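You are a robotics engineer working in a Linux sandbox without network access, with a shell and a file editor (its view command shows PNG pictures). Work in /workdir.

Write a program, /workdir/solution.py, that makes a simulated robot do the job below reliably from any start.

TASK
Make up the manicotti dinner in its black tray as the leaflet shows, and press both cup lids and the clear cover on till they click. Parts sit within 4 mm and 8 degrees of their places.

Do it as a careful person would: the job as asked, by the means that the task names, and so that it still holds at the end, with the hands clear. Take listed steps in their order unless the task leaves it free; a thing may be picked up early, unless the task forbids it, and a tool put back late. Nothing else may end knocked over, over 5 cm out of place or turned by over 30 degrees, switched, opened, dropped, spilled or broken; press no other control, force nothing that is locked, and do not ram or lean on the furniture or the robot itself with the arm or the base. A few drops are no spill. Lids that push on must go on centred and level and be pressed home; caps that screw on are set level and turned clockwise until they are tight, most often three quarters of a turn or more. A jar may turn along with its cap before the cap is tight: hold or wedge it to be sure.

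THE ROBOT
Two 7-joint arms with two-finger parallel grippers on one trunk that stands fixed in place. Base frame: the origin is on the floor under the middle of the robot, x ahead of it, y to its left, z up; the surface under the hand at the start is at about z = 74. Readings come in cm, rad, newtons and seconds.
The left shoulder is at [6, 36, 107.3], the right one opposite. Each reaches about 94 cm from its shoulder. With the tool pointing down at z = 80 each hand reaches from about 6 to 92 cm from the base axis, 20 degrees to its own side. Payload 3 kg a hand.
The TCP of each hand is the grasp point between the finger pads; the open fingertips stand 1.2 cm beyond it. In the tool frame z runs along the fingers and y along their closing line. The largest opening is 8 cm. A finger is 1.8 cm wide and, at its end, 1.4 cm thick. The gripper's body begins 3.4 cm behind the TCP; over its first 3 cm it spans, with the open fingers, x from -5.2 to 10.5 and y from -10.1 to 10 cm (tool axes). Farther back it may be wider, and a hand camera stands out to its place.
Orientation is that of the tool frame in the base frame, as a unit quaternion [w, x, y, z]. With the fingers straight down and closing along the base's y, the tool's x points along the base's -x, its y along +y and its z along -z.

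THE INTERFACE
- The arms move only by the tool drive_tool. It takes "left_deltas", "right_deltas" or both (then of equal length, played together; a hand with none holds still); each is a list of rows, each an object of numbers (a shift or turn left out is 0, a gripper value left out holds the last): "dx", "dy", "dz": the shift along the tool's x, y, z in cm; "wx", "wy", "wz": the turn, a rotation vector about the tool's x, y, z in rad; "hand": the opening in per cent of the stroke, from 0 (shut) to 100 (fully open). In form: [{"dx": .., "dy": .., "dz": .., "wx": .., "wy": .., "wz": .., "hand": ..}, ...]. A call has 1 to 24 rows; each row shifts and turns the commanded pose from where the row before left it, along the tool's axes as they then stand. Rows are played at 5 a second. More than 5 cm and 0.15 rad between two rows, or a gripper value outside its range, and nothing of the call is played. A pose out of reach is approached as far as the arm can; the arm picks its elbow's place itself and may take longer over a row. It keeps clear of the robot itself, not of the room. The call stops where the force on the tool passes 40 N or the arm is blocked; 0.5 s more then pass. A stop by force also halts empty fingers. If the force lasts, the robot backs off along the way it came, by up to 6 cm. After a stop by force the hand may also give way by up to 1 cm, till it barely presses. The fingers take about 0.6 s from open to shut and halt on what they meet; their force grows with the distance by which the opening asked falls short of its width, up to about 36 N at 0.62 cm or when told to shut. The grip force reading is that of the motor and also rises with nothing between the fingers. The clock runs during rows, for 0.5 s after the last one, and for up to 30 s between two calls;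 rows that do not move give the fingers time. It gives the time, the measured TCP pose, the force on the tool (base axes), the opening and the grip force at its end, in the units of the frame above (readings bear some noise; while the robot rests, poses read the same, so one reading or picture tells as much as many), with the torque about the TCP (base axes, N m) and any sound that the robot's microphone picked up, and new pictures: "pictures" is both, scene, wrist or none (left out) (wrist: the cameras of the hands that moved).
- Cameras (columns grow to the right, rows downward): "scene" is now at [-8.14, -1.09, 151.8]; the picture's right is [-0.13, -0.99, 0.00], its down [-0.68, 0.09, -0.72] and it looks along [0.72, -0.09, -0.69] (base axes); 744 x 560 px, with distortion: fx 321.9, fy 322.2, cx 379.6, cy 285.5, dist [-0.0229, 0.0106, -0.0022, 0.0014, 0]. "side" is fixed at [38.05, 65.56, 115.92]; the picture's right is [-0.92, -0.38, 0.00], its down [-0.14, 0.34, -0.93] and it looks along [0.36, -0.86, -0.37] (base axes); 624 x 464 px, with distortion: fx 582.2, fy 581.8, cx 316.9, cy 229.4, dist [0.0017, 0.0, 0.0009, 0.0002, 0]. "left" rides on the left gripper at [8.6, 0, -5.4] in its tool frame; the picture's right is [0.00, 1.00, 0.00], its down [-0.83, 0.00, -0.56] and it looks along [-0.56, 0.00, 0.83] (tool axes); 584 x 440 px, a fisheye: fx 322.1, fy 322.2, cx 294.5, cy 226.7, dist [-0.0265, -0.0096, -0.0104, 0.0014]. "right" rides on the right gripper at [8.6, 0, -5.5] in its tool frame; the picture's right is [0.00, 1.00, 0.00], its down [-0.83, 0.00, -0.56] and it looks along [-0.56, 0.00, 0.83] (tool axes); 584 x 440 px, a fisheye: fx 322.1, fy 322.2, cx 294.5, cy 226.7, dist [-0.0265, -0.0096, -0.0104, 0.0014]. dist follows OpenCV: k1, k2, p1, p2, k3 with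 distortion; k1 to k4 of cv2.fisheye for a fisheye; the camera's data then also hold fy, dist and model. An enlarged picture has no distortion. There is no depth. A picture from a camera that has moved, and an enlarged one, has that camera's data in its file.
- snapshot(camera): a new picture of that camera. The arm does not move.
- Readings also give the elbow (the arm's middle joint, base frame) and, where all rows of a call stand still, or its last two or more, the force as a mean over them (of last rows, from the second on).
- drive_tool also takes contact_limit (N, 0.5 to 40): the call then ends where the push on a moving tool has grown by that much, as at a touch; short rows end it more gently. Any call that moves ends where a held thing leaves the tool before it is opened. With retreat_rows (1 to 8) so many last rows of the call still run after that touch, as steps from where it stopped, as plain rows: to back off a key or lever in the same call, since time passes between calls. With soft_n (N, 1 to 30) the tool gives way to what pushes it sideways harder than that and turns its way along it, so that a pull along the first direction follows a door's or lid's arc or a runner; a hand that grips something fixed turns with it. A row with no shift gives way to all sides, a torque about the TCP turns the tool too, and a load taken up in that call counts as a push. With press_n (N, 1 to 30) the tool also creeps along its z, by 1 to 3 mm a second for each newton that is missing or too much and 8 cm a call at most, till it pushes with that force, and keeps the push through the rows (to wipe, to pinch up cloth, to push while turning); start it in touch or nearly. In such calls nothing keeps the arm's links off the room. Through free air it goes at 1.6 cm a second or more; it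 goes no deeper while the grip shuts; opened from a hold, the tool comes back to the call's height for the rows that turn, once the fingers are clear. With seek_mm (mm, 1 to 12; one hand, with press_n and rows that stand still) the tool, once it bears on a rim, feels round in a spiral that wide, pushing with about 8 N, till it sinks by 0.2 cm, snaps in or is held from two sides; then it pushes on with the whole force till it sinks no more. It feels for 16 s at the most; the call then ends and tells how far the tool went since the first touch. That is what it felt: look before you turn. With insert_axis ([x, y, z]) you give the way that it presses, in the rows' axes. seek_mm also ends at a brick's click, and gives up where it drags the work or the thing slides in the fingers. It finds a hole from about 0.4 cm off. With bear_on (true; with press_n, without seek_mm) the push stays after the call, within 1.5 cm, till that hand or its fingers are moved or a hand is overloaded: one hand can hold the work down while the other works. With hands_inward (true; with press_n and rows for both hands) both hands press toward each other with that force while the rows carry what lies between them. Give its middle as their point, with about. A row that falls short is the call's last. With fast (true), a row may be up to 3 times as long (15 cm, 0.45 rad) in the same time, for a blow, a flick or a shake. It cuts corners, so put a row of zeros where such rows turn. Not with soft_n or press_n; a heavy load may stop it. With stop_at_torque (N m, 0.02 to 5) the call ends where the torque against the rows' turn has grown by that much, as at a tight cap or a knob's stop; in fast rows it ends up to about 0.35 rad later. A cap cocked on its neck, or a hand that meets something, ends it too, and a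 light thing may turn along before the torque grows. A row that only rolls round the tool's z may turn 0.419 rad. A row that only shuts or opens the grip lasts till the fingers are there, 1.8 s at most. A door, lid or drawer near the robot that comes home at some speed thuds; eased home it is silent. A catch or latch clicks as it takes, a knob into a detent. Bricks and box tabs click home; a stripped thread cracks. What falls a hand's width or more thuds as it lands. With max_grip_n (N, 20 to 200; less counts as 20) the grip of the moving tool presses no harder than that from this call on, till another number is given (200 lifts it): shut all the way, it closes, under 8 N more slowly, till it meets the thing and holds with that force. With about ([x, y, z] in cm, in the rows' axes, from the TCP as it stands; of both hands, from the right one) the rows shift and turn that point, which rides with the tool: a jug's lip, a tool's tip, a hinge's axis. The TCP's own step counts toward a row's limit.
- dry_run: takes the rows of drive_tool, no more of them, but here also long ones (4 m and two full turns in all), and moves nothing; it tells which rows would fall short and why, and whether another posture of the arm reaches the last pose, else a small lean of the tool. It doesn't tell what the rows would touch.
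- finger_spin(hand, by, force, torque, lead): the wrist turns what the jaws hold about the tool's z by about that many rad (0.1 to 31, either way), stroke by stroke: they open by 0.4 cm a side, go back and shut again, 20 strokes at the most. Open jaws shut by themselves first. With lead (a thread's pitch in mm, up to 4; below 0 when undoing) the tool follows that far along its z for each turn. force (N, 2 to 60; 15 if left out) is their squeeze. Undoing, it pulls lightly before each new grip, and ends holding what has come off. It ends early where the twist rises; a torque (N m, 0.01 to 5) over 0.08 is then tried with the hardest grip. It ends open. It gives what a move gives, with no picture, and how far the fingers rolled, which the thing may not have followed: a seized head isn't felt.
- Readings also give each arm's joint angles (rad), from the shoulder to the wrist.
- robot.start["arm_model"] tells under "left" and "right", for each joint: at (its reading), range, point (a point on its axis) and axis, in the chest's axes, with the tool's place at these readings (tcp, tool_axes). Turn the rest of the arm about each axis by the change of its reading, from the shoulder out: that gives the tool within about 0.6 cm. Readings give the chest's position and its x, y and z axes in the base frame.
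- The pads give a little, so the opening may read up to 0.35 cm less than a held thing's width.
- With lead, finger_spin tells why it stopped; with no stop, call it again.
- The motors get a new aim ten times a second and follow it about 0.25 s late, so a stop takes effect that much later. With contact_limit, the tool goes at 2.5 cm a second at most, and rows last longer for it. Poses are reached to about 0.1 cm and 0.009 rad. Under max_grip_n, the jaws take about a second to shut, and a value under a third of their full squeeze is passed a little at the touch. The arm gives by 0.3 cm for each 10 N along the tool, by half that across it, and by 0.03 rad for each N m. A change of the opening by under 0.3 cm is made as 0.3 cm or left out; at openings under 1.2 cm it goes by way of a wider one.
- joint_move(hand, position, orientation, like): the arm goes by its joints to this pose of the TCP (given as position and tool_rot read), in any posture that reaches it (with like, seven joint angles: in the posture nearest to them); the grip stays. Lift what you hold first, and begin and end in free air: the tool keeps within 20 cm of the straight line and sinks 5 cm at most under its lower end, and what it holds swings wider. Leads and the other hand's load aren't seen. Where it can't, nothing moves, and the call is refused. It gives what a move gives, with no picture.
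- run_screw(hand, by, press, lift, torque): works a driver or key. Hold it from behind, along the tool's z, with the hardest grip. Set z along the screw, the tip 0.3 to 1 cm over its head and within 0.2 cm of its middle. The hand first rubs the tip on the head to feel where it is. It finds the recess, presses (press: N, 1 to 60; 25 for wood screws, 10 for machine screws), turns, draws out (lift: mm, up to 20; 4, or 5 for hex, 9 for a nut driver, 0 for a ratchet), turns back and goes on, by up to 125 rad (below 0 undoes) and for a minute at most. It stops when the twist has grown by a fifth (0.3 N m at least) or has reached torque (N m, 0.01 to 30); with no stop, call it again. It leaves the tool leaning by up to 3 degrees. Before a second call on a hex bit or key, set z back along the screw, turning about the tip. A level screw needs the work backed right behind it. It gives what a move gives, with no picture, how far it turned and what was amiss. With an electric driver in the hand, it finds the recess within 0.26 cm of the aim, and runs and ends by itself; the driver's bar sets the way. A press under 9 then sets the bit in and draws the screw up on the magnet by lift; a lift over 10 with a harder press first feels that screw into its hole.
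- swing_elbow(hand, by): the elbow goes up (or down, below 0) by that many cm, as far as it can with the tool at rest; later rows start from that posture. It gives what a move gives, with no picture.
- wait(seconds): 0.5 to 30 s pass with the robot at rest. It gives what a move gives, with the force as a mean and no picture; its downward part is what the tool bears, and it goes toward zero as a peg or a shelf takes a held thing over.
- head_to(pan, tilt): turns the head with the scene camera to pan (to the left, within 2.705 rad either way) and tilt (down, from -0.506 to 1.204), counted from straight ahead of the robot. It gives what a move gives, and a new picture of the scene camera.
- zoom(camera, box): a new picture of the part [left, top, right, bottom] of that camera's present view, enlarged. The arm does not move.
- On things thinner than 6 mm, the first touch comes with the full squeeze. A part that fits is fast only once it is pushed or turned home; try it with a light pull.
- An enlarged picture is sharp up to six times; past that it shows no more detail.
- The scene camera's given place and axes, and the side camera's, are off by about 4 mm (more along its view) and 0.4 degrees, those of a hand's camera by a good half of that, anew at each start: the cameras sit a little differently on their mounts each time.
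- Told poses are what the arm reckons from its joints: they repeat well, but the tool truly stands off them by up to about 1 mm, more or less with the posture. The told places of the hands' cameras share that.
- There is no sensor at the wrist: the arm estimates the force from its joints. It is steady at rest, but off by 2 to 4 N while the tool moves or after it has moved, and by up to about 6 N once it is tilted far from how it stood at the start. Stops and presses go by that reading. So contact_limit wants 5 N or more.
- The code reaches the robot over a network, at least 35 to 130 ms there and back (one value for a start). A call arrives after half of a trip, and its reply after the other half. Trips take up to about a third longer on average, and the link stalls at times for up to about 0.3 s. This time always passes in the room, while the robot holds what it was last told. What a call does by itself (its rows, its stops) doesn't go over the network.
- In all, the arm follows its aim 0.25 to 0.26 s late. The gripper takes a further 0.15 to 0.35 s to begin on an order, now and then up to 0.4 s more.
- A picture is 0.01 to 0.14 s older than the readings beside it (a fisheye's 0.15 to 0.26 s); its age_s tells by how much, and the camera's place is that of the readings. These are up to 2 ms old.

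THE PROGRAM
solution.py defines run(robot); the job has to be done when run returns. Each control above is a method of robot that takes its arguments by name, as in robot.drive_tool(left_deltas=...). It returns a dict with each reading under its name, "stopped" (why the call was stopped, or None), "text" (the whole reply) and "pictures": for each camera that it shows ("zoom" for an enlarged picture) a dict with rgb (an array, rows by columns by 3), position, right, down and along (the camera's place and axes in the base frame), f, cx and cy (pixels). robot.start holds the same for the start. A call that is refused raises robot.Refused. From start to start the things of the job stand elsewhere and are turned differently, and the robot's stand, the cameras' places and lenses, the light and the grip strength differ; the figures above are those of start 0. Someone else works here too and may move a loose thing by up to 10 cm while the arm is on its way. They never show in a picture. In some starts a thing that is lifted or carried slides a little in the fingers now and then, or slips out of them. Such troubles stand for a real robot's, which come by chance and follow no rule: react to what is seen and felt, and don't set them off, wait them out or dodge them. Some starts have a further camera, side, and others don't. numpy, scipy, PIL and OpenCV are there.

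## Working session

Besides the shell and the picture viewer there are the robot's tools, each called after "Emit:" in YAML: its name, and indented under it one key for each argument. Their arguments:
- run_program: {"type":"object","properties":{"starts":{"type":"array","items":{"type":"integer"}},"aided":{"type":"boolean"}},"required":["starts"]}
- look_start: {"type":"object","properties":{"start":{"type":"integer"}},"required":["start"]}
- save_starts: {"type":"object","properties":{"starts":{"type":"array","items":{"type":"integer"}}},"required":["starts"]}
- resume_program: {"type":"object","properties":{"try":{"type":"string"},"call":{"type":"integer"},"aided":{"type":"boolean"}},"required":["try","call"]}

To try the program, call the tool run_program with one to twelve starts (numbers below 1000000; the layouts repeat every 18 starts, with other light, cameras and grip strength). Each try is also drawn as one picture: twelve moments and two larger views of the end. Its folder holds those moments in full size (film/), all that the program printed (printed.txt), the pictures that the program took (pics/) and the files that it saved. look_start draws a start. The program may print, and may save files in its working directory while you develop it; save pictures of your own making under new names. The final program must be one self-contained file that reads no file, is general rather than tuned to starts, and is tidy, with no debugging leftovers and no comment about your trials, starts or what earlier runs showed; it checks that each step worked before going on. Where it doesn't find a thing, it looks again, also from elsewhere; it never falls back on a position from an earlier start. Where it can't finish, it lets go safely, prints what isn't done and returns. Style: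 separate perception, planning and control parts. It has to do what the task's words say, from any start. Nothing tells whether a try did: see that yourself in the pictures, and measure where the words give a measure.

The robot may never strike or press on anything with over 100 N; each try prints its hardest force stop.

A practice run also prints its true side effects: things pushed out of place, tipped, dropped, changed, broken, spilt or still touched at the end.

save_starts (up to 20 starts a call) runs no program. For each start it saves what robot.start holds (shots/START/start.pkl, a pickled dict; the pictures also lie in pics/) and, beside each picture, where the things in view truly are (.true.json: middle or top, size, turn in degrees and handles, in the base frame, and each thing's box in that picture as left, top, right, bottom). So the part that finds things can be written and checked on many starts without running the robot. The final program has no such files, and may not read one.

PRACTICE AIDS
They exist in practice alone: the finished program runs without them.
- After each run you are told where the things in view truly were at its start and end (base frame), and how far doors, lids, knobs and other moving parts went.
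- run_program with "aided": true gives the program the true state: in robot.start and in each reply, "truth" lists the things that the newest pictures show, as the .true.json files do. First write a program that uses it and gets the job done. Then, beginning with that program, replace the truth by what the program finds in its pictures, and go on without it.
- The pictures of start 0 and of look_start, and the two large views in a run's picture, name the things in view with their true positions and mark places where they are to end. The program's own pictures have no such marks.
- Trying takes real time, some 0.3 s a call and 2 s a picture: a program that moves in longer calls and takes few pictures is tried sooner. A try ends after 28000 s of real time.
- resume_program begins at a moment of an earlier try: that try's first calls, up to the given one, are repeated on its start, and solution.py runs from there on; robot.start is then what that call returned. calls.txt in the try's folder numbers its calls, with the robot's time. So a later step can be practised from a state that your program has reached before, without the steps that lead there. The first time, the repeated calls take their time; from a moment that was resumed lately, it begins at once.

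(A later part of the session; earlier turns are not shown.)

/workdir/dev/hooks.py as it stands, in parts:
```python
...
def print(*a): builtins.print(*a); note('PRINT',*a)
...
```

Emit:
run_program:
  starts: [16,18,19,25,26,27,28,29,30,31,32,33]
  aided: true

```text
start 16: the program ran to its end; ended at 628 s after 436 calls; force stops 0; side effects: none; picture: runs/011_start16/film.png
truly, at the start (base frame, cm): frozen cheese manicotti middle [86.0, 27.2, 76.6], turned -96.0 degrees; frozen spinach manicotti middle [84.5, 16.9, 76.6], turned -103.0 degrees; frozen cheese manicotti middle [85.2, 22.0, 76.6], turned -97.0 degrees; frozen spinach manicotti middle [83.7, 11.8, 76.6], turned -101.0 degrees; frozen meatball middle [74.7, 27.9, 76.9], turned -99.0 degrees; frozen meatball middle [74.3, 21.1, 76.9], turned -49.0 degrees; frozen meatball middle [72.7, 14.4, 76.9], turned 1.0 degrees; marinara portion cup middle [66.2, 27.1, 77.0], turned -99.0 degrees; pesto portion cup middle [64.8, 17.7, 77.0], turned -99.0 degrees; portion cup lid middle [60.4, -14.0, 74.5], turned -76.0 degrees; portion cup lid middle [60.3, -23.2, 74.5], turned -124.0 degrees; dome cover middle [76.4, -42.8, 76.6], turned 4.0 degrees; dinner tray middle [77.6, -14.0, 75.3], turned -90.0 degrees; prep board middle [77.1, 20.6, 74.6], turned -99.0 degrees
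truly, at the end (base frame, cm): frozen cheese manicotti middle [80.2, -3.5, 75.8], turned -90.0 degrees; frozen spinach manicotti middle [80.3, -8.3, 75.8], turned -90.0 degrees; frozen cheese manicotti middle [80.3, -13.0, 75.8], turned -90.0 degrees; frozen spinach manicotti middle [80.3, -17.5, 75.8], turned -90.0 degrees; frozen meatball middle [72.3, -4.4, 76.1], turned -114.0 degrees; frozen meatball middle [72.3, -16.6, 76.2], turned -49.0 degrees; frozen meatball middle [72.3, -10.5, 76.1], turned -13.0 degrees; marinara portion cup middle [81.8, -23.3, 76.2], turned -116.0 degrees; pesto portion cup middle [73.7, -23.3, 76.2], turned -98.0 degrees; portion cup lid middle [73.7, -23.3, 77.9], turned -76.0 degrees; portion cup lid middle [81.8, -23.3, 77.9], turned -124.0 degrees; dome cover middle [77.7, -13.9, 78.6], turned -90.0 degrees
cheese manicotti for the slot 1: it isn't where it was; looking again
marinara cup for the back cup pocket: the part slipped out of the fingers; looking again
The dinner is made up; lids and cover clicked home.

start 18: the program ran to its end; ended at 546 s after 349 calls; force stops 0; side effects: none; picture: runs/011_start18/film.png
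truly, at the start (base frame, cm): frozen cheese manicotti middle [80.3, 22.8, 76.6], turned -89.0 degrees; frozen spinach manicotti middle [79.9, 12.4, 76.6], turned -96.0 degrees; frozen cheese manicotti middle [80.1, 17.6, 76.6], turned -90.0 degrees; frozen spinach manicotti middle [79.7, 7.2, 76.6], turned -94.0 degrees; frozen meatball middle [69.0, 22.3, 76.9], turned -92.0 degrees; frozen meatball middle [69.3, 15.5, 76.9], turned -42.0 degrees; frozen meatball middle [68.5, 8.7, 76.9], turned 8.0 degrees; marinara portion cup middle [60.6, 20.6, 77.0], turned -92.0 degrees; pesto portion cup middle [60.3, 11.0, 77.0], turned -92.0 degrees; portion cup lid middle [62.2, -15.4, 74.5], turned -86.0 degrees; portion cup lid middle [63.3, -24.5, 74.5], turned -93.0 degrees; dome cover middle [71.5, -44.2, 76.6], turned 6.0 degrees; prep board middle [72.2, 15.3, 74.6], turned -92.0 degrees; dinner tray middle [77.6, -14.0, 75.3], turned -90.0 degrees
truly, at the end (base frame, cm): frozen cheese manicotti middle [80.3, -3.7, 75.8], turned -90.0 degrees; frozen spinach manicotti middle [80.3, -8.3, 75.8], turned -90.0 degrees; frozen cheese manicotti middle [80.2, -12.9, 75.8], turned -90.0 degrees; frozen spinach manicotti middle [80.2, -17.5, 75.8], turned -90.0 degrees; frozen meatball middle [72.3, -4.4, 76.1], turned -107.0 degrees; frozen meatball middle [72.3, -10.5, 76.1], turned -58.0 degrees; frozen meatball middle [72.3, -16.6, 76.1], turned 23.0 degrees; marinara portion cup middle [81.9, -23.3, 76.2], turned -108.0 degrees; pesto portion cup middle [73.7, -23.4, 76.2], turned -77.0 degrees; portion cup lid middle [73.7, -23.4, 77.9], turned -87.0 degrees; portion cup lid middle [81.9, -23.3, 77.9], turned -78.0 degrees; dome cover middle [77.7, -13.9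, 78.6], turned -90.0 degrees
The dinner is made up; lids and cover clicked home.

start 19: the program ran to its end; ended at 234 s after 136 calls; force stops 0; side effects: none; picture: runs/011_start19/film.png
truly, at the start (base frame, cm): frozen cheese manicotti middle [83.8, 22.9, 76.6], turned -87.0 degrees; frozen spinach manicotti middle [83.7, 12.5, 76.6], turned -94.0 degrees; frozen cheese manicotti middle [83.8, 17.7, 76.6], turned -88.0 degrees; frozen spinach manicotti middle [83.7, 7.3, 76.6], turned -92.0 degrees; frozen meatball middle [72.5, 22.0, 76.9], turned -90.0 degrees; frozen meatball middle [73.0, 15.2, 76.9], turned -40.0 degrees; frozen meatball middle [72.4, 8.4, 76.9], turned 10.0 degrees; marinara portion cup middle [64.2, 20.0, 77.0], turned -90.0 degrees; pesto portion cup middle [64.1, 10.4, 77.0], turned -90.0 degrees; portion cup lid middle [62.0, -10.5, 74.5], turned -107.0 degrees; portion cup lid middle [63.3, -18.9, 74.5], turned -83.0 degrees; dome cover middle [85.0, -42.8, 76.6], turned -7.0 degrees; dinner tray middle [77.6, -14.0, 75.3], turned -90.0 degrees; prep board middle [75.9, 15.2, 74.6], turned -90.0 degrees
truly, at the end (base frame, cm): frozen cheese manicotti middle [83.8, 22.9, 76.6], turned -87.0 degrees; frozen spinach manicotti middle [83.7, 12.5, 76.6], turned -94.0 degrees; frozen cheese manicotti middle [83.8, 17.7, 76.6], turned -88.0 degrees; frozen spinach manicotti middle [80.2, -17.5, 75.8], turned -90.0 degrees; frozen meatball middle [72.5, 22.0, 76.9], turned -90.0 degrees; frozen meatball middle [73.0, 15.2, 76.9], turned -40.0 degrees; frozen meatball middle [72.4, 8.4, 76.9], turned 10.0 degrees; marinara portion cup middle [64.2, 20.0, 77.0], turned -90.0 degrees; pesto portion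 cup middle [64.1, 10.4, 77.0], turned -90.0 degrees; portion cup lid middle [62.0, -10.5, 74.5], turned -107.0 degrees; portion cup lid middle [63.3, -18.9, 74.5], turned -83.0 degrees; dome cover middle [85.0, -42.8, 76.6], turned -7.0 degrees
spinach manicotti for the slot 4: no hand can take it; looking again
cheese manicotti for the slot 3: no hand can take it; looking again
cheese manicotti for the slot 3: no hand can take it; looking again
cheese manicotti for the slot 3: no hand can take it; looking again
cheese manicotti for the slot 3: no hand can take it; looking again
cheese manicotti for the slot 3: no hand can take it; looking again
cheese manicotti for the slot 3: no hand can take it; looking again
cheese manicotti for the slot 3: no hand can take it; looking again
cheese manicotti for the slot 3: no hand can take it; looking again
cheese manicotti for the slot 3: no hand can take it; looking again
cheese manicotti for the slot 3: no hand can take it; looking again
Giving up: no cheese manicotti could be set in the slot 3.
Not done: cheese manicotti (slot 3), spinach manicotti (slot 2), cheese manicotti (slot 1), meatball (round pocket 3), meatball (round pocket 2), meatball (round pocket 1), pesto cup (front cup pocket), marinara cup (back cup pocket), cup lid (top of the marinara cup), cup lid (top of the pesto cup), clear cover (tray's rim)

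start 25: the program ran to its end; ended at 666 s after 418 calls; force stops 0; side effects: dinner cup broken; picture: runs/011_start25/film.png
truly, at the start (base frame, cm): frozen cheese manicotti middle [82.1, 24.4, 76.6], turned -95.0 degrees; frozen spinach manicotti middle [80.6, 14.1, 76.6], turned -102.0 degrees; frozen cheese manicotti middle [81.4, 19.3, 76.6], turned -96.0 degrees; frozen spinach manicotti middle [79.9, 9.0, 76.6], turned -100.0 degrees; frozen meatball middle [70.8, 25.1, 76.9], turned -98.0 degrees; frozen meatball middle [70.4, 18.2, 76.9], turned -48.0 degrees; frozen meatball middle [68.9, 11.6, 76.9], turned 2.0 degrees; marinara portion cup middle [62.3, 24.3, 77.0], turned -98.0 degrees; pesto portion cup middle [60.9, 14.8, 77.0], turned -98.0 degrees; portion cup lid middle [61.1, -13.9, 74.5], turned -80.0 degrees; portion cup lid middle [61.8, -25.3, 74.5], turned -88.0 degrees; dome cover middle [80.0, -47.3, 76.6], turned 21.0 degrees; dinner tray middle [77.6, -14.0, 75.3], turned -90.0 degrees; prep board middle [73.3, 17.8, 74.6], turned -98.0 degrees
truly, at the end (base frame, cm): frozen cheese manicotti middle [80.2, -3.7, 75.8], turned -90.0 degrees; frozen spinach manicotti middle [80.2, -8.4, 75.8], turned -90.0 degrees; frozen cheese manicotti middle [80.3, -13.0, 75.8], turned -90.0 degrees; frozen spinach manicotti middle [80.3, -17.5, 75.8], turned -90.0 degrees; frozen meatball middle [72.3, -4.4, 76.1], turned -128.0 degrees; frozen meatball middle [72.3, -10.5, 76.1], turned -34.0 degrees; frozen meatball middle [72.3, -16.6, 76.1], turned 17.0 degrees; marinara portion cup middle [81.8, -23.3, 76.2], turned -114.0 degrees; pesto portion cup middle [73.7, -23.4, 76.2], turned -83.0 degrees; portion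 cup lid middle [73.7, -23.4, 77.9], turned -80.0 degrees; portion cup lid middle [81.8, -23.3, 77.9], turned -88.0 degrees; dome cover middle [77.7, -13.9, 78.6], turned -90.0 degrees
pesto cup for the front cup pocket: the fingers missed the part; looking again
The dinner is made up; lids and cover clicked home.

start 26: the program ran to its end; ended at 584 s after 375 calls; force stops 0; side effects: none; picture: runs/011_start26/film.png
truly, at the start (base frame, cm): frozen cheese manicotti middle [82.0, 26.4, 76.6], turned -89.0 degrees; frozen spinach manicotti middle [81.7, 16.0, 76.6], turned -96.0 degrees; frozen cheese manicotti middle [81.8, 21.2, 76.6], turned -90.0 degrees; frozen spinach manicotti middle [81.5, 10.8, 76.6], turned -94.0 degrees; frozen meatball middle [70.7, 25.7, 76.9], turned -92.0 degrees; frozen meatball middle [71.1, 18.9, 76.9], turned -42.0 degrees; frozen meatball middle [70.3, 12.1, 76.9], turned 8.0 degrees; marinara portion cup middle [62.3, 23.9, 77.0], turned -92.0 degrees; pesto portion cup middle [62.0, 14.3, 77.0], turned -92.0 degrees; portion cup lid middle [61.8, -14.4, 74.5], turned -97.0 degrees; portion cup lid middle [60.8, -25.0, 74.5], turned -97.0 degrees; dome cover middle [81.8, -45.7, 76.6], turned 13.0 degrees; prep board middle [74.0, 18.8, 74.6], turned -92.0 degrees; dinner tray middle [77.6, -14.0, 75.3], turned -90.0 degrees
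truly, at the end (base frame, cm): frozen cheese manicotti middle [80.2, -3.7, 75.8], turned -90.0 degrees; frozen spinach manicotti middle [80.3, -8.2, 75.8], turned -89.0 degrees; frozen cheese manicotti middle [80.3, -12.9, 75.8], turned -90.0 degrees; frozen spinach manicotti middle [80.2, -17.5, 75.8], turned -90.0 degrees; frozen meatball middle [72.3, -4.5, 76.1], turned -107.0 degrees; frozen meatball middle [72.3, -10.6, 76.1], turned -57.0 degrees; frozen meatball middle [72.3, -16.7, 76.1], turned 9.0 degrees; marinara portion cup middle [81.9, -23.3, 76.2], turned -107.0 degrees; pesto portion cup middle [73.7, -23.3, 76.2], turned -76.0 degrees; portion cup lid middle [73.7, -23.3, 77.9], turned -96.0 degrees; portion cup lid middle [81.9, -23.3, 77.9], turned -97.0 degrees; dome cover middle [77.7, -13.9, 78.6], turned -90.0 degrees
The dinner is made up; lids and cover clicked home.

start 27: the program ran to its end; ended at 640 s after 413 calls; force stops 0; side effects: none; picture: runs/011_start27/film.png
truly, at the start (base frame, cm): frozen cheese manicotti middle [83.8, 26.0, 76.6], turned -86.0 degrees; frozen spinach manicotti middle [84.1, 15.6, 76.6], turned -93.0 degrees; frozen cheese manicotti middle [84.0, 20.8, 76.6], turned -87.0 degrees; frozen spinach manicotti middle [84.2, 10.4, 76.6], turned -91.0 degrees; frozen meatball middle [72.6, 24.7, 76.9], turned -89.0 degrees; frozen meatball middle [73.3, 17.9, 76.9], turned -39.0 degrees; frozen meatball middle [72.9, 11.1, 76.9], turned 11.0 degrees; marinara portion cup middle [64.3, 22.5, 77.0], turned -89.0 degrees; pesto portion cup middle [64.6, 12.9, 77.0], turned -89.0 degrees; portion cup lid middle [60.9, -10.0, 74.5], turned -103.0 degrees; portion cup lid middle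 [61.5, -26.0, 74.5], turned -69.0 degrees; dome cover middle [79.7, -48.9, 76.6], turned -14.0 degrees; dinner tray middle [77.6, -14.0, 75.3], turned -90.0 degrees; prep board middle [76.2, 18.0, 74.6], turned -89.0 degrees
truly, at the end (base frame, cm): frozen cheese manicotti middle [80.3, -12.8, 75.8], turned -90.0 degrees; frozen spinach manicotti middle [80.3, -8.3, 75.8], turned -90.0 degrees; frozen cheese manicotti middle [80.3, -3.8, 75.8], turned -90.0 degrees; frozen spinach manicotti middle [80.3, -17.4, 75.8], turned -90.0 degrees; frozen meatball middle [72.3, -4.4, 76.1], turned -104.0 degrees; frozen meatball middle [72.3, -10.5, 76.1], turned -54.0 degrees; frozen meatball middle [72.3, -16.6, 76.1], turned -3.0 degrees; marinara portion cup middle [81.8, -23.4, 76.2], turned -104.0 degrees; pesto portion cup middle [73.7, -23.3, 76.2], turned -70.0 degrees; portion cup lid middle [73.7, -23.3, 77.9], turned -104.0 degrees; portion cup lid middle [81.8, -23.4, 77.9], turned -63.0 degrees; dome cover middle [77.7, -13.9, 78.6], turned -90.0 degrees
spinach manicotti for the slot 2: the part slipped out of the fingers; looking again
cheese manicotti for the slot 1: the part slipped out of the fingers; looking again
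The dinner is made up; lids and cover clicked home.

start 28: the program ran to its end; ended at 571 s after 372 calls; force stops 0; side effects: none; picture: runs/011_start28/film.png
truly, at the start (base frame, cm): frozen cheese manicotti middle [83.1, 22.1, 76.6], turned -87.0 degrees; frozen spinach manicotti middle [83.1, 11.7, 76.6], turned -94.0 degrees; frozen cheese manicotti middle [83.1, 16.9, 76.6], turned -88.0 degrees; frozen spinach manicotti middle [83.2, 6.5, 76.6], turned -92.0 degrees; frozen meatball middle [71.8, 21.0, 76.9], turned -90.0 degrees; frozen meatball middle [72.4, 14.2, 76.9], turned -40.0 degrees; frozen meatball middle [71.9, 7.4, 76.9], turned 10.0 degrees; marinara portion cup middle [63.5, 18.9, 77.0], turned -90.0 degrees; pesto portion cup middle [63.6, 9.3, 77.0], turned -90.0 degrees; portion cup lid middle [60.7, -18.1, 74.5], turned -93.0 degrees; portion cup lid middle [59.8, -26.8, 74.5], turned -107.0 degrees; dome cover middle [80.9, -48.5, 76.6], turned -11.0 degrees; prep board middle [75.3, 14.2, 74.6], turned -90.0 degrees; dinner tray middle [77.6, -14.0, 75.3], turned -90.0 degrees
truly, at the end (base frame, cm): frozen cheese manicotti middle [80.3, -13.0, 75.8], turned -90.0 degrees; frozen spinach manicotti middle [80.3, -8.3, 75.8], turned -90.0 degrees; frozen cheese manicotti middle [80.2, -3.6, 75.8], turned -90.0 degrees; frozen spinach manicotti middle [80.3, -17.5, 75.8], turned -90.0 degrees; frozen meatball middle [72.2, -4.4, 76.2], turned -13.0 degrees; frozen meatball middle [72.3, -10.5, 76.1], turned -56.0 degrees; frozen meatball middle [72.3, -16.6, 76.1], turned 26.0 degrees; marinara portion cup middle [81.7, -23.3, 76.2], turned -88.0 degrees; pesto portion cup middle [73.5, -23.3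, 76.2], turned -74.0 degrees; portion cup lid middle [81.7, -23.3, 77.9], turned -92.0 degrees; portion cup lid middle [73.5, -23.3, 77.9], turned -107.0 degrees; dome cover middle [77.7, -13.9, 78.6], turned -90.0 degrees
The dinner is made up; lids and cover clicked home.

start 29: the program ran to its end; ended at 564 s after 370 calls; force stops 0; side effects: none; picture: runs/011_start29/film.png
truly, at the start (base frame, cm): frozen cheese manicotti middle [82.2, 25.9, 76.6], turned -84.0 degrees; frozen spinach manicotti middle [82.7, 15.5, 76.6], turned -91.0 degrees; frozen cheese manicotti middle [82.4, 20.7, 76.6], turned -85.0 degrees; frozen spinach manicotti middle [82.9, 10.3, 76.6], turned -89.0 degrees; frozen meatball middle [70.9, 24.4, 76.9], turned -87.0 degrees; frozen meatball middle [71.8, 17.6, 76.9], turned -37.0 degrees; frozen meatball middle [71.5, 10.8, 76.9], turned 13.0 degrees; marinara portion cup middle [62.7, 22.0, 77.0], turned -87.0 degrees; pesto portion cup middle [63.2, 12.4, 77.0], turned -87.0 degrees; portion cup lid middle [62.1, -10.9, 74.5], turned -76.0 degrees; portion cup lid middle [60.3, -30.9, 74.5], turned -58.0 degrees; dome cover middle [82.3, -42.9, 76.6], turned -4.0 degrees; prep board middle [74.7, 17.7, 74.6], turned -87.0 degrees; dinner tray middle [77.6, -14.0, 75.3], turned -90.0 degrees
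truly, at the end (base frame, cm): frozen cheese manicotti middle [80.3, -12.8, 75.8], turned -91.0 degrees; frozen spinach manicotti middle [80.3, -8.2, 75.8], turned -90.0 degrees; frozen cheese manicotti middle [80.2, -3.7, 75.8], turned -90.0 degrees; frozen spinach manicotti middle [80.3, -17.4, 75.8], turned -91.0 degrees; frozen meatball middle [72.3, -4.4, 76.1], turned -100.0 degrees; frozen meatball middle [72.3, -10.5, 76.1], turned -47.0 degrees; frozen meatball middle [72.3, -16.6, 76.1], turned 14.0 degrees; marinara portion cup middle [81.8, -23.2, 76.2], turned -117.0 degrees; pesto portion cup middle [73.6, -23.3, 76.2], turned -74.0 degrees; portion cup lid middle [73.6, -23.3, 77.9], turned -76.0 degrees; portion cup lid middle [81.8, -23.2, 77.9], turned -56.0 degrees; dome cover middle [77.7, -13.9, 78.6], turned -90.0 degrees
The dinner is made up; lids and cover clicked home.

start 30: the program ran to its end; ended at 684 s after 440 calls; force stops 0; side effects: none; picture: runs/011_start30/film.png
truly, at the start (base frame, cm): frozen cheese manicotti middle [84.8, 29.6, 76.6], turned -78.0 degrees; frozen spinach manicotti middle [86.3, 19.3, 76.6], turned -85.0 degrees; frozen cheese manicotti middle [85.6, 24.4, 76.6], turned -79.0 degrees; frozen spinach manicotti middle [87.1, 14.1, 76.6], turned -83.0 degrees; frozen meatball middle [73.8, 26.9, 76.9], turned -81.0 degrees; frozen meatball middle [75.4, 20.3, 76.9], turned -31.0 degrees; frozen meatball middle [75.8, 13.5, 76.9], turned 19.0 degrees; marinara portion cup middle [65.8, 23.7, 77.0], turned -81.0 degrees; pesto portion cup middle [67.3, 14.2, 77.0], turned -81.0 degrees; portion cup lid middle [61.9, -9.6, 74.5], turned -76.0 degrees; portion cup lid middle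 [61.2, -18.2, 74.5], turned -105.0 degrees; dome cover middle [73.5, -47.7, 76.6], turned 9.0 degrees; dinner tray middle [77.6, -14.0, 75.3], turned -90.0 degrees; prep board middle [78.2, 20.7, 74.6], turned -81.0 degrees
truly, at the end (base frame, cm): frozen cheese manicotti middle [80.2, -12.9, 75.8], turned -90.0 degrees; frozen spinach manicotti middle [80.4, -8.3, 75.8], turned -90.0 degrees; frozen cheese manicotti middle [80.4, -3.7, 75.8], turned -90.0 degrees; frozen spinach manicotti middle [80.2, -17.5, 75.8], turned -90.0 degrees; frozen meatball middle [72.3, -4.4, 76.1], turned -99.0 degrees; frozen meatball middle [72.3, -10.5, 76.1], turned -46.0 degrees; frozen meatball middle [72.3, -16.6, 76.1], turned 4.0 degrees; marinara portion cup middle [81.8, -23.3, 76.2], turned -87.0 degrees; pesto portion cup middle [73.6, -23.3, 76.2], turned -66.0 degrees; portion cup lid middle [73.6, -23.3, 77.9], turned -76.0 degrees; portion cup lid middle [81.8, -23.3, 77.9], turned -104.0 degrees; dome cover middle [77.7, -13.9, 78.6], turned -90.0 degrees
meatball for the round pocket 3: the fingers came down on something; looking again
The dinner is made up; lids and cover clicked home.

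start 31: the program ran to its end; ended at 609 s after 403 calls; force stops 0; side effects: none; picture: runs/011_start31/film.png
truly, at the start (base frame, cm): frozen cheese manicotti middle [83.6, 24.0, 76.6], turned -98.0 degrees; frozen spinach manicotti middle [81.6, 13.8, 76.6], turned -105.0 degrees; frozen cheese manicotti middle [82.6, 18.9, 76.6], turned -99.0 degrees; frozen spinach manicotti middle [80.5, 8.7, 76.6], turned -103.0 degrees; frozen meatball middle [72.4, 25.3, 76.9], turned -101.0 degrees; frozen meatball middle [71.6, 18.5, 76.9], turned -51.0 degrees; frozen meatball middle [69.7, 12.0, 76.9], turned -1.0 degrees; marinara portion cup middle [63.8, 25.0, 77.0], turned -101.0 degrees; pesto portion cup middle [61.9, 15.6, 77.0], turned -101.0 degrees; portion cup lid middle [61.4, -17.5, 74.5], turned -86.0 degrees; portion cup lid middle [61.4, -29.2, 74.5], turned -83.0 degrees; dome cover middle [84.0, -42.6, 76.6], turned -11.0 degrees; dinner tray middle [77.6, -14.0, 75.3], turned -90.0 degrees; prep board middle [74.4, 17.9, 74.6], turned -101.0 degrees
truly, at the end (base frame, cm): frozen cheese manicotti middle [80.3, -12.7, 75.8], turned -89.0 degrees; frozen spinach manicotti middle [80.3, -8.4, 75.8], turned -90.0 degrees; frozen cheese manicotti middle [80.2, -3.8, 75.8], turned -90.0 degrees; frozen spinach manicotti middle [80.2, -17.6, 75.8], turned -90.0 degrees; frozen meatball middle [72.3, -4.4, 76.1], turned -117.0 degrees; frozen meatball middle [72.3, -10.5, 76.1], turned -68.0 degrees; frozen meatball middle [72.2, -16.6, 76.2], turned -20.0 degrees; marinara portion cup middle [81.7, -23.3, 76.2], turned -130.0 degrees; pesto portion cup middle [73.5, -23.3, 76.2], turned -85.0 degrees; portion cup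 lid middle [81.7, -23.3, 77.9], turned -84.0 degrees; portion cup lid middle [73.5, -23.3, 77.9], turned -82.0 degrees; dome cover middle [77.7, -13.9, 78.6], turned -90.0 degrees
The dinner is made up; lids and cover clicked home.

start 32: the program ran to its end; ended at 557 s after 346 calls; force stops 0; side effects: none; picture: runs/011_start32/film.png
truly, at the start (base frame, cm): frozen cheese manicotti middle [80.0, 21.8, 76.6], turned -86.0 degrees; frozen spinach manicotti middle [80.2, 11.4, 76.6], turned -93.0 degrees; frozen cheese manicotti middle [80.1, 16.6, 76.6], turned -87.0 degrees; frozen spinach manicotti middle [80.3, 6.2, 76.6], turned -91.0 degrees; frozen meatball middle [68.7, 20.5, 76.9], turned -89.0 degrees; frozen meatball middle [69.4, 13.7, 76.9], turned -39.0 degrees; frozen meatball middle [69.0, 6.9, 76.9], turned 11.0 degrees; marinara portion cup middle [60.4, 18.3, 77.0], turned -89.0 degrees; pesto portion cup middle [60.7, 8.7, 77.0], turned -89.0 degrees; portion cup lid middle [60.3, -17.7, 74.5], turned -81.0 degrees; portion cup lid middle [61.9, -27.4, 74.5], turned -94.0 degrees; dome cover middle [72.8, -48.1, 76.6], turned -11.0 degrees; dinner tray middle [77.6, -14.0, 75.3], turned -90.0 degrees; prep board middle [72.3, 13.8, 74.6], turned -89.0 degrees
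truly, at the end (base frame, cm): frozen cheese manicotti middle [80.3, -3.7, 75.8], turned -90.0 degrees; frozen spinach manicotti middle [80.2, -8.3, 75.8], turned -90.0 degrees; frozen cheese manicotti middle [80.3, -13.0, 75.8], turned -90.0 degrees; frozen spinach manicotti middle [80.3, -17.5, 75.8], turned -90.0 degrees; frozen meatball middle [72.3, -4.4, 76.1], turned -119.0 degrees; frozen meatball middle [72.3, -10.5, 76.1], turned -69.0 degrees; frozen meatball middle [72.3, -16.6, 76.1], turned 27.0 degrees; marinara portion cup middle [81.7, -23.4, 76.2], turned -91.0 degrees; pesto portion cup middle [73.6, -23.3, 76.2], turned -74.0 degrees; portion cup lid middle [73.6, -23.3, 77.9], turned -82.0 degrees; portion cup lid middle [81.7, -23.4, 77.9], turned -95.0 degrees; dome cover middle [77.7, -13.9, 78.6], turned -90.0 degrees
The dinner is made up; lids and cover clicked home.

start 33: the program ran to its end; ended at 280 s after 181 calls; force stops 0; side effects: none; picture: runs/011_start33/film.png
truly, at the start (base frame, cm): frozen cheese manicotti middle [84.6, 28.6, 76.6], turned -74.0 degrees; frozen spinach manicotti middle [86.9, 18.5, 76.6], turned -81.0 degrees; frozen cheese manicotti middle [85.8, 23.5, 76.6], turned -75.0 degrees; frozen spinach manicotti middle [88.1, 13.4, 76.6], turned -79.0 degrees; frozen meatball middle [73.8, 25.1, 76.9], turned -77.0 degrees; frozen meatball middle [75.9, 18.6, 76.9], turned -27.0 degrees; frozen meatball middle [76.8, 11.9, 76.9], turned 23.0 degrees; marinara portion cup middle [66.2, 21.4, 77.0], turned -77.0 degrees; pesto portion cup middle [68.3, 12.0, 77.0], turned -77.0 degrees; portion cup lid middle [61.3, -8.9, 74.5], turned -67.0 degrees; portion cup lid middle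 [62.8, -28.0, 74.5], turned -90.0 degrees; dome cover middle [83.4, -45.9, 76.6], turned 5.0 degrees; dinner tray middle [77.6, -14.0, 75.3], turned -90.0 degrees; prep board middle [78.8, 19.3, 74.6], turned -77.0 degrees
truly, at the end (base frame, cm): frozen cheese manicotti middle [80.1, -13.0, 75.8], turned -90.0 degrees; frozen spinach manicotti middle [81.4, 6.4, 75.4], turned -84.0 degrees; frozen cheese manicotti middle [85.8, 23.5, 76.6], turned -75.0 degrees; frozen spinach manicotti middle [80.2, -17.5, 75.8], turned -90.0 degrees; frozen meatball middle [73.8, 25.1, 76.9], turned -77.0 degrees; frozen meatball middle [75.9, 18.6, 76.9], turned -27.0 degrees; frozen meatball middle [76.8, 11.9, 76.9], turned 23.0 degrees; marinara portion cup middle [66.2, 21.4, 77.0], turned -77.0 degrees; pesto portion cup middle [68.3, 12.0, 77.0], turned -77.0 degrees; portion cup lid middle [61.3, -8.9, 74.5], turned -67.0 degrees; portion cup lid middle [62.8, -28.0, 74.5], turned -90.0 degrees; dome cover middle [83.4, -45.9, 76.6], turned 5.0 degrees
spinach manicotti for the slot 2: the part slipped out of the fingers; looking again
spinach manicotti for the slot 2: no hand can take it; looking again
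spinach manicotti for the slot 2: no hand can take it; looking again
spinach manicotti for the slot 2: no hand can take it; looking again
spinach manicotti for the slot 2: no hand can take it; looking again
spinach manicotti for the slot 2: no hand can take it; looking again
spinach manicotti for the slot 2: no hand can take it; looking again
spinach manicotti for the slot 2: no hand can take it; looking again
spinach manicotti for the slot 2: no hand can take it; looking again
spinach manicotti for the slot 2: no hand can take it; looking again
Giving up: no spinach manicotti could be set in the slot 2.
Not done: spinach manicotti (slot 2), cheese manicotti (slot 1), meatball (round pocket 3), meatball (round pocket 2), meatball (round pocket 1), pesto cup (front cup pocket), marinara cup (back cup pocket), cup lid (top of the marinara cup), cup lid (top of the pesto cup), clear cover (tray's rim)
```

```bash
cd /workdir && grep -A12 -E "MOVE (pesto|marinara)" runs/011_start25/out.txt | grep -v loose | cut -c1-200 | head -40; for r in runs/011*; do echo -n "$r "; grep -A4 -E "MOVE (pesto|marinara)" $r/out.txt | grep gripped | awk '{printf "%s/%s ", $4,$5}'; echo; done; grep -v "loose \(clear\|cup\|mari\|pesto\|meat\)" runs/011_start19/out.txt | cut -c1-200 | head -40
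```

```text
[289 456s] MOVE pesto cup right -> front cup pocket cost 0.1 | [60.89 14.76 78.78] yaw 0 pitch -0 room 2.00 reach 5.5 | [ 73.48 -23.41  78.01] yaw 15 pitch -0 room 1.37 reach 11.5
[292 461s]   felt [0.04 0.02 0.04] 0.16 [0.1, -0.6, 1.0]
[293 464s]    drive_tool {'max_grip_n': 20} [60.92, 14.78, 78.82] [0.1, -0.3, 0.4] stopped in row 3 (right hand): the held thing left the tool; the commanded pose is now the ['heard: crack']
[294 465s] PRINT pesto cup for the front cup pocket: the fingers missed the part; looking again
[304 485s]   see close_in 64 pesto cup 11.0 True [60.91 14.72 76.99] 0 moved [-0.16 -0.14 -0.01] ERR [ 0.01 -0.08 -0.01] yaw 0.0 tilt 0.0/0 
[307 488s]   see close_in 65 pesto cup 3.0 True [60.96 14.75 76.99] -0 moved [ 0.05  0.03 -0.01] ERR [ 0.06 -0.05 -0.01] yaw 0.0 tilt 0.0/0 
[307 488s] MOVE pesto cup right -> front cup pocket cost 0.1 | [60.96 14.75 78.79] yaw -0 pitch -0 room 2.00 reach 5.5 | [ 73.48 -23.41  78.01] yaw 15 pitch -0 room 1.37 reach 11.5
[310 493s]   felt [-0.03 -0.07 -0.07] 0.26 [0.9, 0.5, 0.8]
[311 496s]   gripped 4.76 2.5 [-0.02 -0.08 -0.05]
[315 505s]   held 66 [-0.1  -0.06 -0.06] 0.0 q0.65 ERR [0.17 0.04 0.01] yaw 0.0 tilt 0.1/0 
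[315 505s]   tray True [0.08 0.02 0.03] 0.07
[317 509s]   felt [0.05 0.01 0.2 ] 0.29 [-0.8, 0.1, 3.9]
[323 515s]   tray True [0.03 0.02 0.03] 0.02
[323 515s]   see check 67 pesto cup 3.0 True [ 73.46 -23.41  76.22] -0 moved [-0.   -0.02 -0.01] ERR [ 0.06 -0.01  0.02] yaw 0.0 tilt 0.0/0 
[323 515s]   checked True off [-0.   -0.02 -0.01] click False
[326 520s]   see close_in 68 marinara cup 11.0 True [62.28 24.23 77.01] -0 moved [-0.04 -0.02 -0.  ] ERR [-0.02 -0.07  0.01] yaw 0.0 tilt 0.0/0 
[329 522s]   see close_in 69 marinara cup 3.0 True [62.28 24.25 77.  ] 0 moved [ 0.    0.01 -0.01] ERR [-0.02 -0.05  0.  ] yaw 0.0 tilt 0.0/0 
[329 522s] MOVE marinara cup right -> back cup pocket cost 0.8 | [62.28 24.25 78.93] yaw 30 pitch 15 room 2.00 reach 2.3 | [ 81.66 -23.43  78.16] yaw 15 pitch 15 room 1.55 reach 8.0
[332 529s]   felt [-0.   -0.01  0.03] 0.04 [-0.6, -0.2, 0.6]
[333 532s]   gripped 4.93 9.4 [-0.   -0.02  0.04]
[337 542s]   held 70 [-0.05 -0.05  0.02] 0.1 q0.81 ERR [ 0.02 -0.    0.01] yaw 0.0 tilt 0.2/0 
[337 542s]   tray True [0.03 0.03 0.03] 0.04
[339 546s]    drive_tool {'contact_limit': 5} [81.63, -23.42, 78.17] [0.0, -0.6, -0.6] stopped in row 9 (right hand): the force on the tool changed by as much as was asked; the  []
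[339 546s]   felt [ 0.03 -0.03  0.26] 0.14 [0.0, -0.6, -0.6]
[345 552s]   tray True [ 0.03 -0.02  0.  ] -0.02
[345 552s]   see check 71 marinara cup 3.0 True [ 81.62 -23.43  76.24] -0 moved [-0.03  0.05  0.03] ERR [-0.08 -0.03  0.04] yaw 0.0 tilt 0.0/0 
[345 552s]   checked True off [-0.03  0.05  0.03] click False
[348 556s]   see close_in 72 cup lid 11.0 True [ 61.76 -25.32  74.48] -0 moved [ 0.11 -0.08 -0.02] ERR [-0.04 -0.02 -0.02] yaw 0.0 tilt 0.0/0 
[351 558s]   see close_in 73 cup lid 3.0 True [ 61.81 -25.33  74.47] -0 moved [ 0.05 -0.   -0.  ] ERR [ 0.01 -0.03 -0.03] yaw 0.0 tilt 0.0/0 
[351 558s] MOVE cup lid right -> top of the marinara cup cost 0.0 | [ 61.81 -25.33  75.39] yaw 15 pitch -0 room 2.00 reach 22.6 | [ 81.66 -23.47  78.87] yaw 15 pitch 0 room 2.00 reach 3.6
runs/011_start16 4.92/9.6 4.95/10.6 4.95/9.4 4.95/8.7 
runs/011_start18 4.93/11.6 4.99/7.6 
runs/011_start19 
runs/011_start25 4.76/2.5 4.93/9.4 
runs/011_start26 5.02/8.1 4.99/7.6 
runs/011_start27 5.02/8.2 4.98/6.6 
runs/011_start28 4.96/12.5 4.93/12.4 
runs/011_start29 4.95/12.4 4.95/10.7 
runs/011_start30 4.95/11.1 4.98/11.4 4.95/12.2 
runs/011_start31 4.95/10.1 4.95/8.8 4.95/8.4 
runs/011_start32 4.97/9.6 4.98/9.7 
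runs/011_start33 
[15 22s] calibrate [ 76.2  -12.87  74.01] 0.24 [0.07 0.21 1.82] [-0.14  0.13  0.14] q0.22
[15 22s] calibrate [ 75.73 -12.29  74.  ] 0.34 [ 0.17 -0.05  1.03] [ 0.06 -0.58 -0.35] q0.21
[15 22s] calibrate [ 77.61 -13.92  74.  ] -0.20 [ 0.15 -0.31 -0.06] [-0.09  0.11  0.13] q0.99
[15 22s] calibrate [ 77.62 -13.92  74.  ] -0.18 [ 0.14 -0.3  -0.07] [-0.09  0.1   0.15] q0.99
[25 41s] calibrate [ 77.62 -13.94  74.  ] -0.21 [0.05 0.25 0.5 ] [-0.21 -0.01  0.01] q0.93
[25 41s] calibrate [ 77.62 -13.94  74.  ] -0.21 [0.05 0.25 0.5 ] [-0.21 -0.01  0.  ] q0.93
[25 41s] calibrate [ 77.62 -13.94  74.  ] -0.21 [-0.36 -0.13  0.15] [-0.23  0.38 -0.19] q0.44
[30 46s]   loose spinach manicotti [83.8   9.85 76.55] ERR [ 0.1   2.55 -0.05] yaw 0.7 tilt 0.0/0 BIG
[30 46s]   loose spinach manicotti [83.84 15.1  76.55] ERR [ 0.14  2.6  -0.05] yaw 0.7 tilt 0.0/0 BIG
[30 46s]   loose cheese manicotti [83.94 20.35 76.55] ERR [ 0.14 -2.55 -0.05] yaw -0.4 tilt 0.0/0 BIG
[30 46s]   loose cheese manicotti [83.99 25.61 76.55] ERR [ 0.19  2.71 -0.05] yaw 0.6 tilt 0.0/0 BIG
[33 58s]   see close_in 14 spinach manicotti 11.0 True [83.83 12.6  76.54] -4 moved [ 0.03  2.75 -0.01] ERR [ 0.13  0.1  -0.06] yaw -0.3 tilt 0.0/0 
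[33 58s]   see close_in 14 spinach manicotti 0 False [83.84 15.1  76.55] -3 moved [0. 0. 0.] ERR [ 0.14  2.6  -0.05] yaw 0.7 tilt 0.0/0 BIG
[33 58s]   see close_in 14 cheese manicotti 0 False [83.94 20.35 76.55] 3 moved [0. 0. 0.] ERR [ 0.14 -2.55 -0.05] yaw -0.4 tilt 0.0/0 BIG
[33 58s] PRINT spinach manicotti for the slot 4: no hand can take it; looking again
[38 64s]   loose spinach manicotti [83.8   9.85 76.55] ERR [ 0.1   2.55 -0.05] yaw 0.7 tilt 0.0/0 BIG
[38 64s]   loose spinach manicotti [83.84 15.1  76.55] ERR [ 0.14  2.6  -0.05] yaw 0.7 tilt 0.0/0 BIG
[38 64s]   loose cheese manicotti [83.94 20.35 76.55] ERR [ 0.14 -2.55 -0.05] yaw -0.4 tilt 0.0/0 BIG
[38 64s]   loose cheese manicotti [83.99 25.61 76.55] ERR [ 0.19  2.71 -0.05] yaw 0.6 tilt 0.0/0 BIG
[41 75s]   see close_in 19 spinach manicotti 11.0 True [83.78  7.4  76.52] -2 moved [-0.02 -2.44 -0.03] ERR [ 0.08  0.1  -0.08] yaw -0.0 tilt 0.0/0 
[41 75s]   see close_in 19 spinach manicotti 0 False [83.84 15.1  76.55] -3 moved [0. 0. 0.] ERR [ 0.14  2.6  -0.05] yaw 0.7 tilt 0.0/0 BIG
[44 79s]   see close_in 20 spinach manicotti 3.0 True [83.84  7.42 76.52] -2 moved [0.06 0.01 0.  ] ERR [ 0.14  0.12 -0.08] yaw -0.1 tilt 0.0/0 
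[44 79s] MOVE spinach manicotti left -> slot 1 cost 5.5 | [80.24  7.55 77.43] yaw -2 pitch 12 room 2.00 reach 4.2 | [76.65 -3.69 76.66] yaw -0 pitch 12 room 0.45 reach 2.3
[47 85s]   felt [-0.04  0.02  0.01] 0.38 [-0.9, -0.1, 0.3]
[48 86s]   gripped 2.63 30.8 [-0.04  0.02  0.02]
[51 90s]   held 21 [-0.14 -0.03  0.11] 0.6 q0.88 ERR [ 0.26  0.05 -0.03] yaw 0.2 tilt 0.2/0 
[51 90s]   tray True [-0.02  0.04 -0.02] 0.05
[53 94s]    drive_tool {'contact_limit': 5} [76.41, -3.6, 77.44] [-1.1, -0.4, 0.8] stopped in row 7 (left hand): the force on the tool changed by as much as was asked; the c []
[53 94s]   felt [-0.05  0.06  0.98] 0.23 [-1.1, -0.4, 0.8]
[55 97s]    drive_tool {'contact_limit': 5} [76.69, -3.69, 76.65] [-1.6, 0.5, 0.6] stopped in row 6 (left hand): the force on the tool changed by as much as was asked; the c []
[55 97s]   felt [ 0.03 -0.03  0.19] 0.30 [-1.6, 0.5, 0.6]
[61 104s]   tray True [ 0.07  0.08 -0.04] 0.01
[61 104s]   see check 22 spinach manicotti 3.0 True [80.31 -3.64 75.72] -1 moved [-0.   -0.02  0.01] ERR [ 0.11  0.06 -0.08] yaw -0.8 tilt 0.0/0 
[61 104s]   checked False off [-0.   -0.02  0.01] click False
[65 115s]   see close_in 23 spinach manicotti 11.0 True [80.34 -3.65 75.74] -1 moved [ 0.03 -0.02  0.02] ERR [ 0.14  0.05 -0.06] yaw -0.5 tilt 0.0/0 
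[68 118s]   see close_in 24 spinach manicotti 3.0 True [80.25 -3.63 75.72] -0 moved [-0.09  0.02 -0.02] ERR [ 0.05  0.07 -0.08] yaw -0.1 tilt 0.0/0 
[68 118s] MOVE spinach manicotti right -> slot 4 cost 1.5 | [80.25 -3.63 76.63] yaw -0 pitch 12 room 0.49 reach 2.4 | [ 80.27 -17.42  76.62] yaw -0 pitch 12 room 2.00 reach 7.0
[71 123s]   felt [ 0.01  0.   -0.03] 0.25 [0.6, 2.2, 0.4]
[72 125s]   gripped 2.63 31.0 [ 0.02 -0.01 -0.03]
[75 130s]   held 25 [-0.05  0.05 -0.01] 0.5 q0.97 ERR [ 0.05  0.06 -0.02] yaw 0.3 tilt 0.2/0 
```

```bash
cd /workdir && cat > solution.py <<'E'
def run(robot):
    def show(tag,r): print(tag, r['right_grip_width'], r['right_grasp_force'], r['stopped'] and 'STOP', [l for l in r['text'].split('\n') if 'heard' in l])
    def hand(w,n=3,quiet=False,**k):
        r=robot.drive_tool(right_deltas=[{'hand':100*w/8}]+[{}]*n,**k)
        if not quiet: show('ask %.2f'%w,r)
        return r
    for w in (5.2,5.1,5.0,4.95,4.9,4.85,4.8,4.75,4.7,4.6):
        hand(5.6,quiet=True,max_grip_n=20)
        hand(w)
    hand(5.6); hand(0)
    for i in range(2): show('   wait',robot.wait(seconds=3))
    hand(5.6); hand(5.0)
E
```

```text
(no output)
```

Emit:
resume_program:
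  try: "011_start25"
  call: 292

```text
start 25: the program ran to its end; ended at 517 s after 26 calls; force stops 0; side effects: dinner cup broken; picture: runs/012_start25/film.png
truly, at the start (base frame, cm): frozen cheese manicotti middle [82.1, 24.4, 76.6], turned -95.0 degrees; frozen spinach manicotti middle [80.6, 14.1, 76.6], turned -102.0 degrees; frozen cheese manicotti middle [81.4, 19.3, 76.6], turned -96.0 degrees; frozen spinach manicotti middle [79.9, 9.0, 76.6], turned -100.0 degrees; frozen meatball middle [70.8, 25.1, 76.9], turned -98.0 degrees; frozen meatball middle [70.4, 18.2, 76.9], turned -48.0 degrees; frozen meatball middle [68.9, 11.6, 76.9], turned 2.0 degrees; marinara portion cup middle [62.3, 24.3, 77.0], turned -98.0 degrees; pesto portion cup middle [60.9, 14.8, 77.0], turned -98.0 degrees; portion cup lid middle [61.1, -13.9, 74.5], turned -80.0 degrees; portion cup lid middle [61.8, -25.3, 74.5], turned -88.0 degrees; dome cover middle [80.0, -47.3, 76.6], turned 21.0 degrees; dinner tray middle [77.6, -14.0, 75.3], turned -90.0 degrees; prep board middle [73.3, 17.8, 74.6], turned -98.0 degrees
truly, at the end (base frame, cm): frozen cheese manicotti middle [80.2, -3.7, 75.8], turned -90.0 degrees; frozen spinach manicotti middle [80.1, -8.4, 75.8], turned -90.0 degrees; frozen cheese manicotti middle [80.2, -13.0, 75.8], turned -90.0 degrees; frozen spinach manicotti middle [80.2, -17.5, 75.8], turned -90.0 degrees; frozen meatball middle [72.3, -4.5, 76.1], turned -128.0 degrees; frozen meatball middle [72.2, -10.6, 76.1], turned -33.0 degrees; frozen meatball middle [72.2, -16.7, 76.1], turned 17.0 degrees; marinara portion cup middle [62.3, 24.3, 77.0], turned -98.0 degrees; pesto portion cup middle [60.9,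 14.8, 77.0], turned -98.0 degrees; portion cup lid middle [61.1, -13.9, 74.5], turned -80.0 degrees; portion cup lid middle [61.8, -25.3, 74.5], turned -88.0 degrees; dome cover middle [80.0, -47.3, 76.6], turned 21.0 degrees; prep board middle [73.3, 17.8, 74.6], turned -98.0 degrees; dinner tray middle [77.6, -14.0, 75.3], turned -90.0 degrees
ask 5.20 5.21 0.1 None []
ask 5.10 5.11 0.9 None []
ask 5.00 5.04 5.1 None []
ask 4.95 4.41 20.3 STOP ['heard: crack']
ask 4.90 4.87 0.1 None []
ask 4.85 4.87 0.0 None []
ask 4.80 4.79 0.0 None []
ask 4.75 4.79 0.0 None []
ask 4.70 4.69 1.0 None []
ask 4.60 4.62 3.6 None []
ask 5.60 5.63 0.1 None []
ask 0.00 4.41 18.4 None []
   wait 4.41 18.6 None []
   wait 4.41 18.7 None []
ask 5.60 5.63 0.1 None []
ask 5.00 4.93 0.0 None []
```

```bash
cd /workdir && cat > solution.py <<'E'
def run(robot):
    def hand(w,n=3,quiet=False,**k):
        r=robot.drive_tool(right_deltas=[{'hand':100*w/8}]+[{}]*n,**k)
        bad='crack' in r['text'] or r['stopped']
        if bad: print(r['text'][-900:]); raise StopIteration
        return '%.2f:%.2f/%.1f'%(w,r['right_grip_width'],r['right_grasp_force'])
    def series(tag,lim):
        out=[]
        try:
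            for w in (5.05,5.0,4.95,4.9,4.85,4.8):
                hand(5.6,max_grip_n=lim); out.append(hand(w))
            hand(5.8)
        finally: print(tag,*out)
    try:
        robot.drive_tool(right_deltas=[{'wz':0.26},{}]); series('turned15 lim200',200)
        series('turned15 lim20',20)
        robot.drive_tool(right_deltas=[{'wz':-0.26},{}]); series('yaw0 lim200',200)
        series('yaw0 lim20',20)
    except StopIteration: pass
E
```

```text
(no output)
```

Emit:
resume_program:
  try: "011_start25"
  call: 292

```text
start 25: the program ran to its end; ended at 473 s after 7 calls; force stops 0; side effects: dinner cup broken; picture: runs/013_start25/film.png
truly, at the start (base frame, cm): frozen cheese manicotti middle [82.1, 24.4, 76.6], turned -95.0 degrees; frozen spinach manicotti middle [80.6, 14.1, 76.6], turned -102.0 degrees; frozen cheese manicotti middle [81.4, 19.3, 76.6], turned -96.0 degrees; frozen spinach manicotti middle [79.9, 9.0, 76.6], turned -100.0 degrees; frozen meatball middle [70.8, 25.1, 76.9], turned -98.0 degrees; frozen meatball middle [70.4, 18.2, 76.9], turned -48.0 degrees; frozen meatball middle [68.9, 11.6, 76.9], turned 2.0 degrees; marinara portion cup middle [62.3, 24.3, 77.0], turned -98.0 degrees; pesto portion cup middle [60.9, 14.8, 77.0], turned -98.0 degrees; portion cup lid middle [61.1, -13.9, 74.5], turned -80.0 degrees; portion cup lid middle [61.8, -25.3, 74.5], turned -88.0 degrees; dome cover middle [80.0, -47.3, 76.6], turned 21.0 degrees; dinner tray middle [77.6, -14.0, 75.3], turned -90.0 degrees; prep board middle [73.3, 17.8, 74.6], turned -98.0 degrees
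truly, at the end (base frame, cm): frozen cheese manicotti middle [80.2, -3.7, 75.8], turned -90.0 degrees; frozen spinach manicotti middle [80.1, -8.4, 75.8], turned -90.0 degrees; frozen cheese manicotti middle [80.2, -13.0, 75.8], turned -90.0 degrees; frozen spinach manicotti middle [80.2, -17.5, 75.8], turned -90.0 degrees; frozen meatball middle [72.3, -4.5, 76.1], turned -128.0 degrees; frozen meatball middle [72.2, -10.6, 76.1], turned -33.0 degrees; frozen meatball middle [72.2, -16.7, 76.1], turned 17.0 degrees; marinara portion cup middle [62.3, 24.3, 77.0], turned -98.0 degrees; pesto portion cup middle [60.9, 14.8, 77.0], turned -98.0 degrees; portion cup lid middle [61.1, -13.9, 74.5], turned -80.0 degrees; portion cup lid middle [61.8, -25.3, 74.5], turned -88.0 degrees; dome cover middle [80.0, -47.3, 76.6], turned 21.0 degrees; prep board middle [73.3, 17.8, 74.6], turned -98.0 degrees; dinner tray middle [77.6, -14.0, 75.3], turned -90.0 degrees
t_force: [0.8, -1.8, -1.4]
left_mean force: [0.79, -1.76, -1.4]
left_ft_torque: [0.22, 0.1, 0.0]
left_grip_width: 8.01
left_grasp_force: 0.1
left_joint angles: [-0.052, 0.211, -0.347, 2.056, 0.094, 0.885, -0.454]
left_elbow: [20.01, 39.6, 136.59]
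right_position: [60.91, 14.8, 78.8]
right_tool_rot: [0.0, 0.13, 0.992, 0.001]
right_wrist_force: [0.6, 1.0, 1.7]
right_mean force: [0.63, 1.02, 1.87]
right_ft_torque: [0.04, 0.06, 0.01]
right_grip_width: 4.48
right_grasp_force: 21.5
right_joint angles: [0.588, 1.016, 0.225, 1.251, -0.244, 0.899, 1.122]
right_elbow: [30.88, -17.21, 117.1]
right joints allow a turn about the tool's z of: [1.222, -5.061]
chest position: [-0.0, 0.0, 107.31]
chest axes: [[1.0, 0.0, 0.0], [0.0, 1.0, 0.0], [0.0, 0.0, 1.0]]
head pan, tilt: [-0.148, 0.754]
heard: crack
stopped in row 3 (right hand): the held thing left the tool; the commanded pose is now the measured one
turned15 lim200 5.05:5.08/2.8 5.00:5.08/4.0
```

```bash
cd /workdir && cat > solution.py <<'E'
def run(robot):
    def hand(w,n=3,**k):
        r=robot.drive_tool(right_deltas=[{'hand':100*w/8}]+[{}]*n,**k)
        s='%.2f:%.2f/%.1f'%(w,r['right_grip_width'],r['right_grasp_force'])
        if 'crack' in r['text'] or r['stopped']: print('BAD',s,'crack' in r['text'],r['stopped']); raise StopIteration
        return s
    def series(tag,ws=(5.0,4.95,4.9,4.85,4.8)):
        out=[]
        try:
            for w in ws:
                hand(5.6,max_grip_n=20); out.append(hand(w))
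            hand(6.2)
        finally: print(tag,*out)
    mv=lambda *rows: robot.drive_tool(right_deltas=list(rows)+[{}])
    try:
        print(hand(0,20,max_grip_n=20),hand(6.2)); series('after',(5.1,5.05))
        mv({'wy':0.1},{'wy':0.1}); series('pitch')
        mv({'wy':-0.1},{'wy':-0.1},{'dz':0.6}); series('lower')
        mv({'dz':-1.0}); series('higher')
        mv({'dz':0.4}); series('same')
    except StopIteration: pass
E
```

```text
(no output)
```

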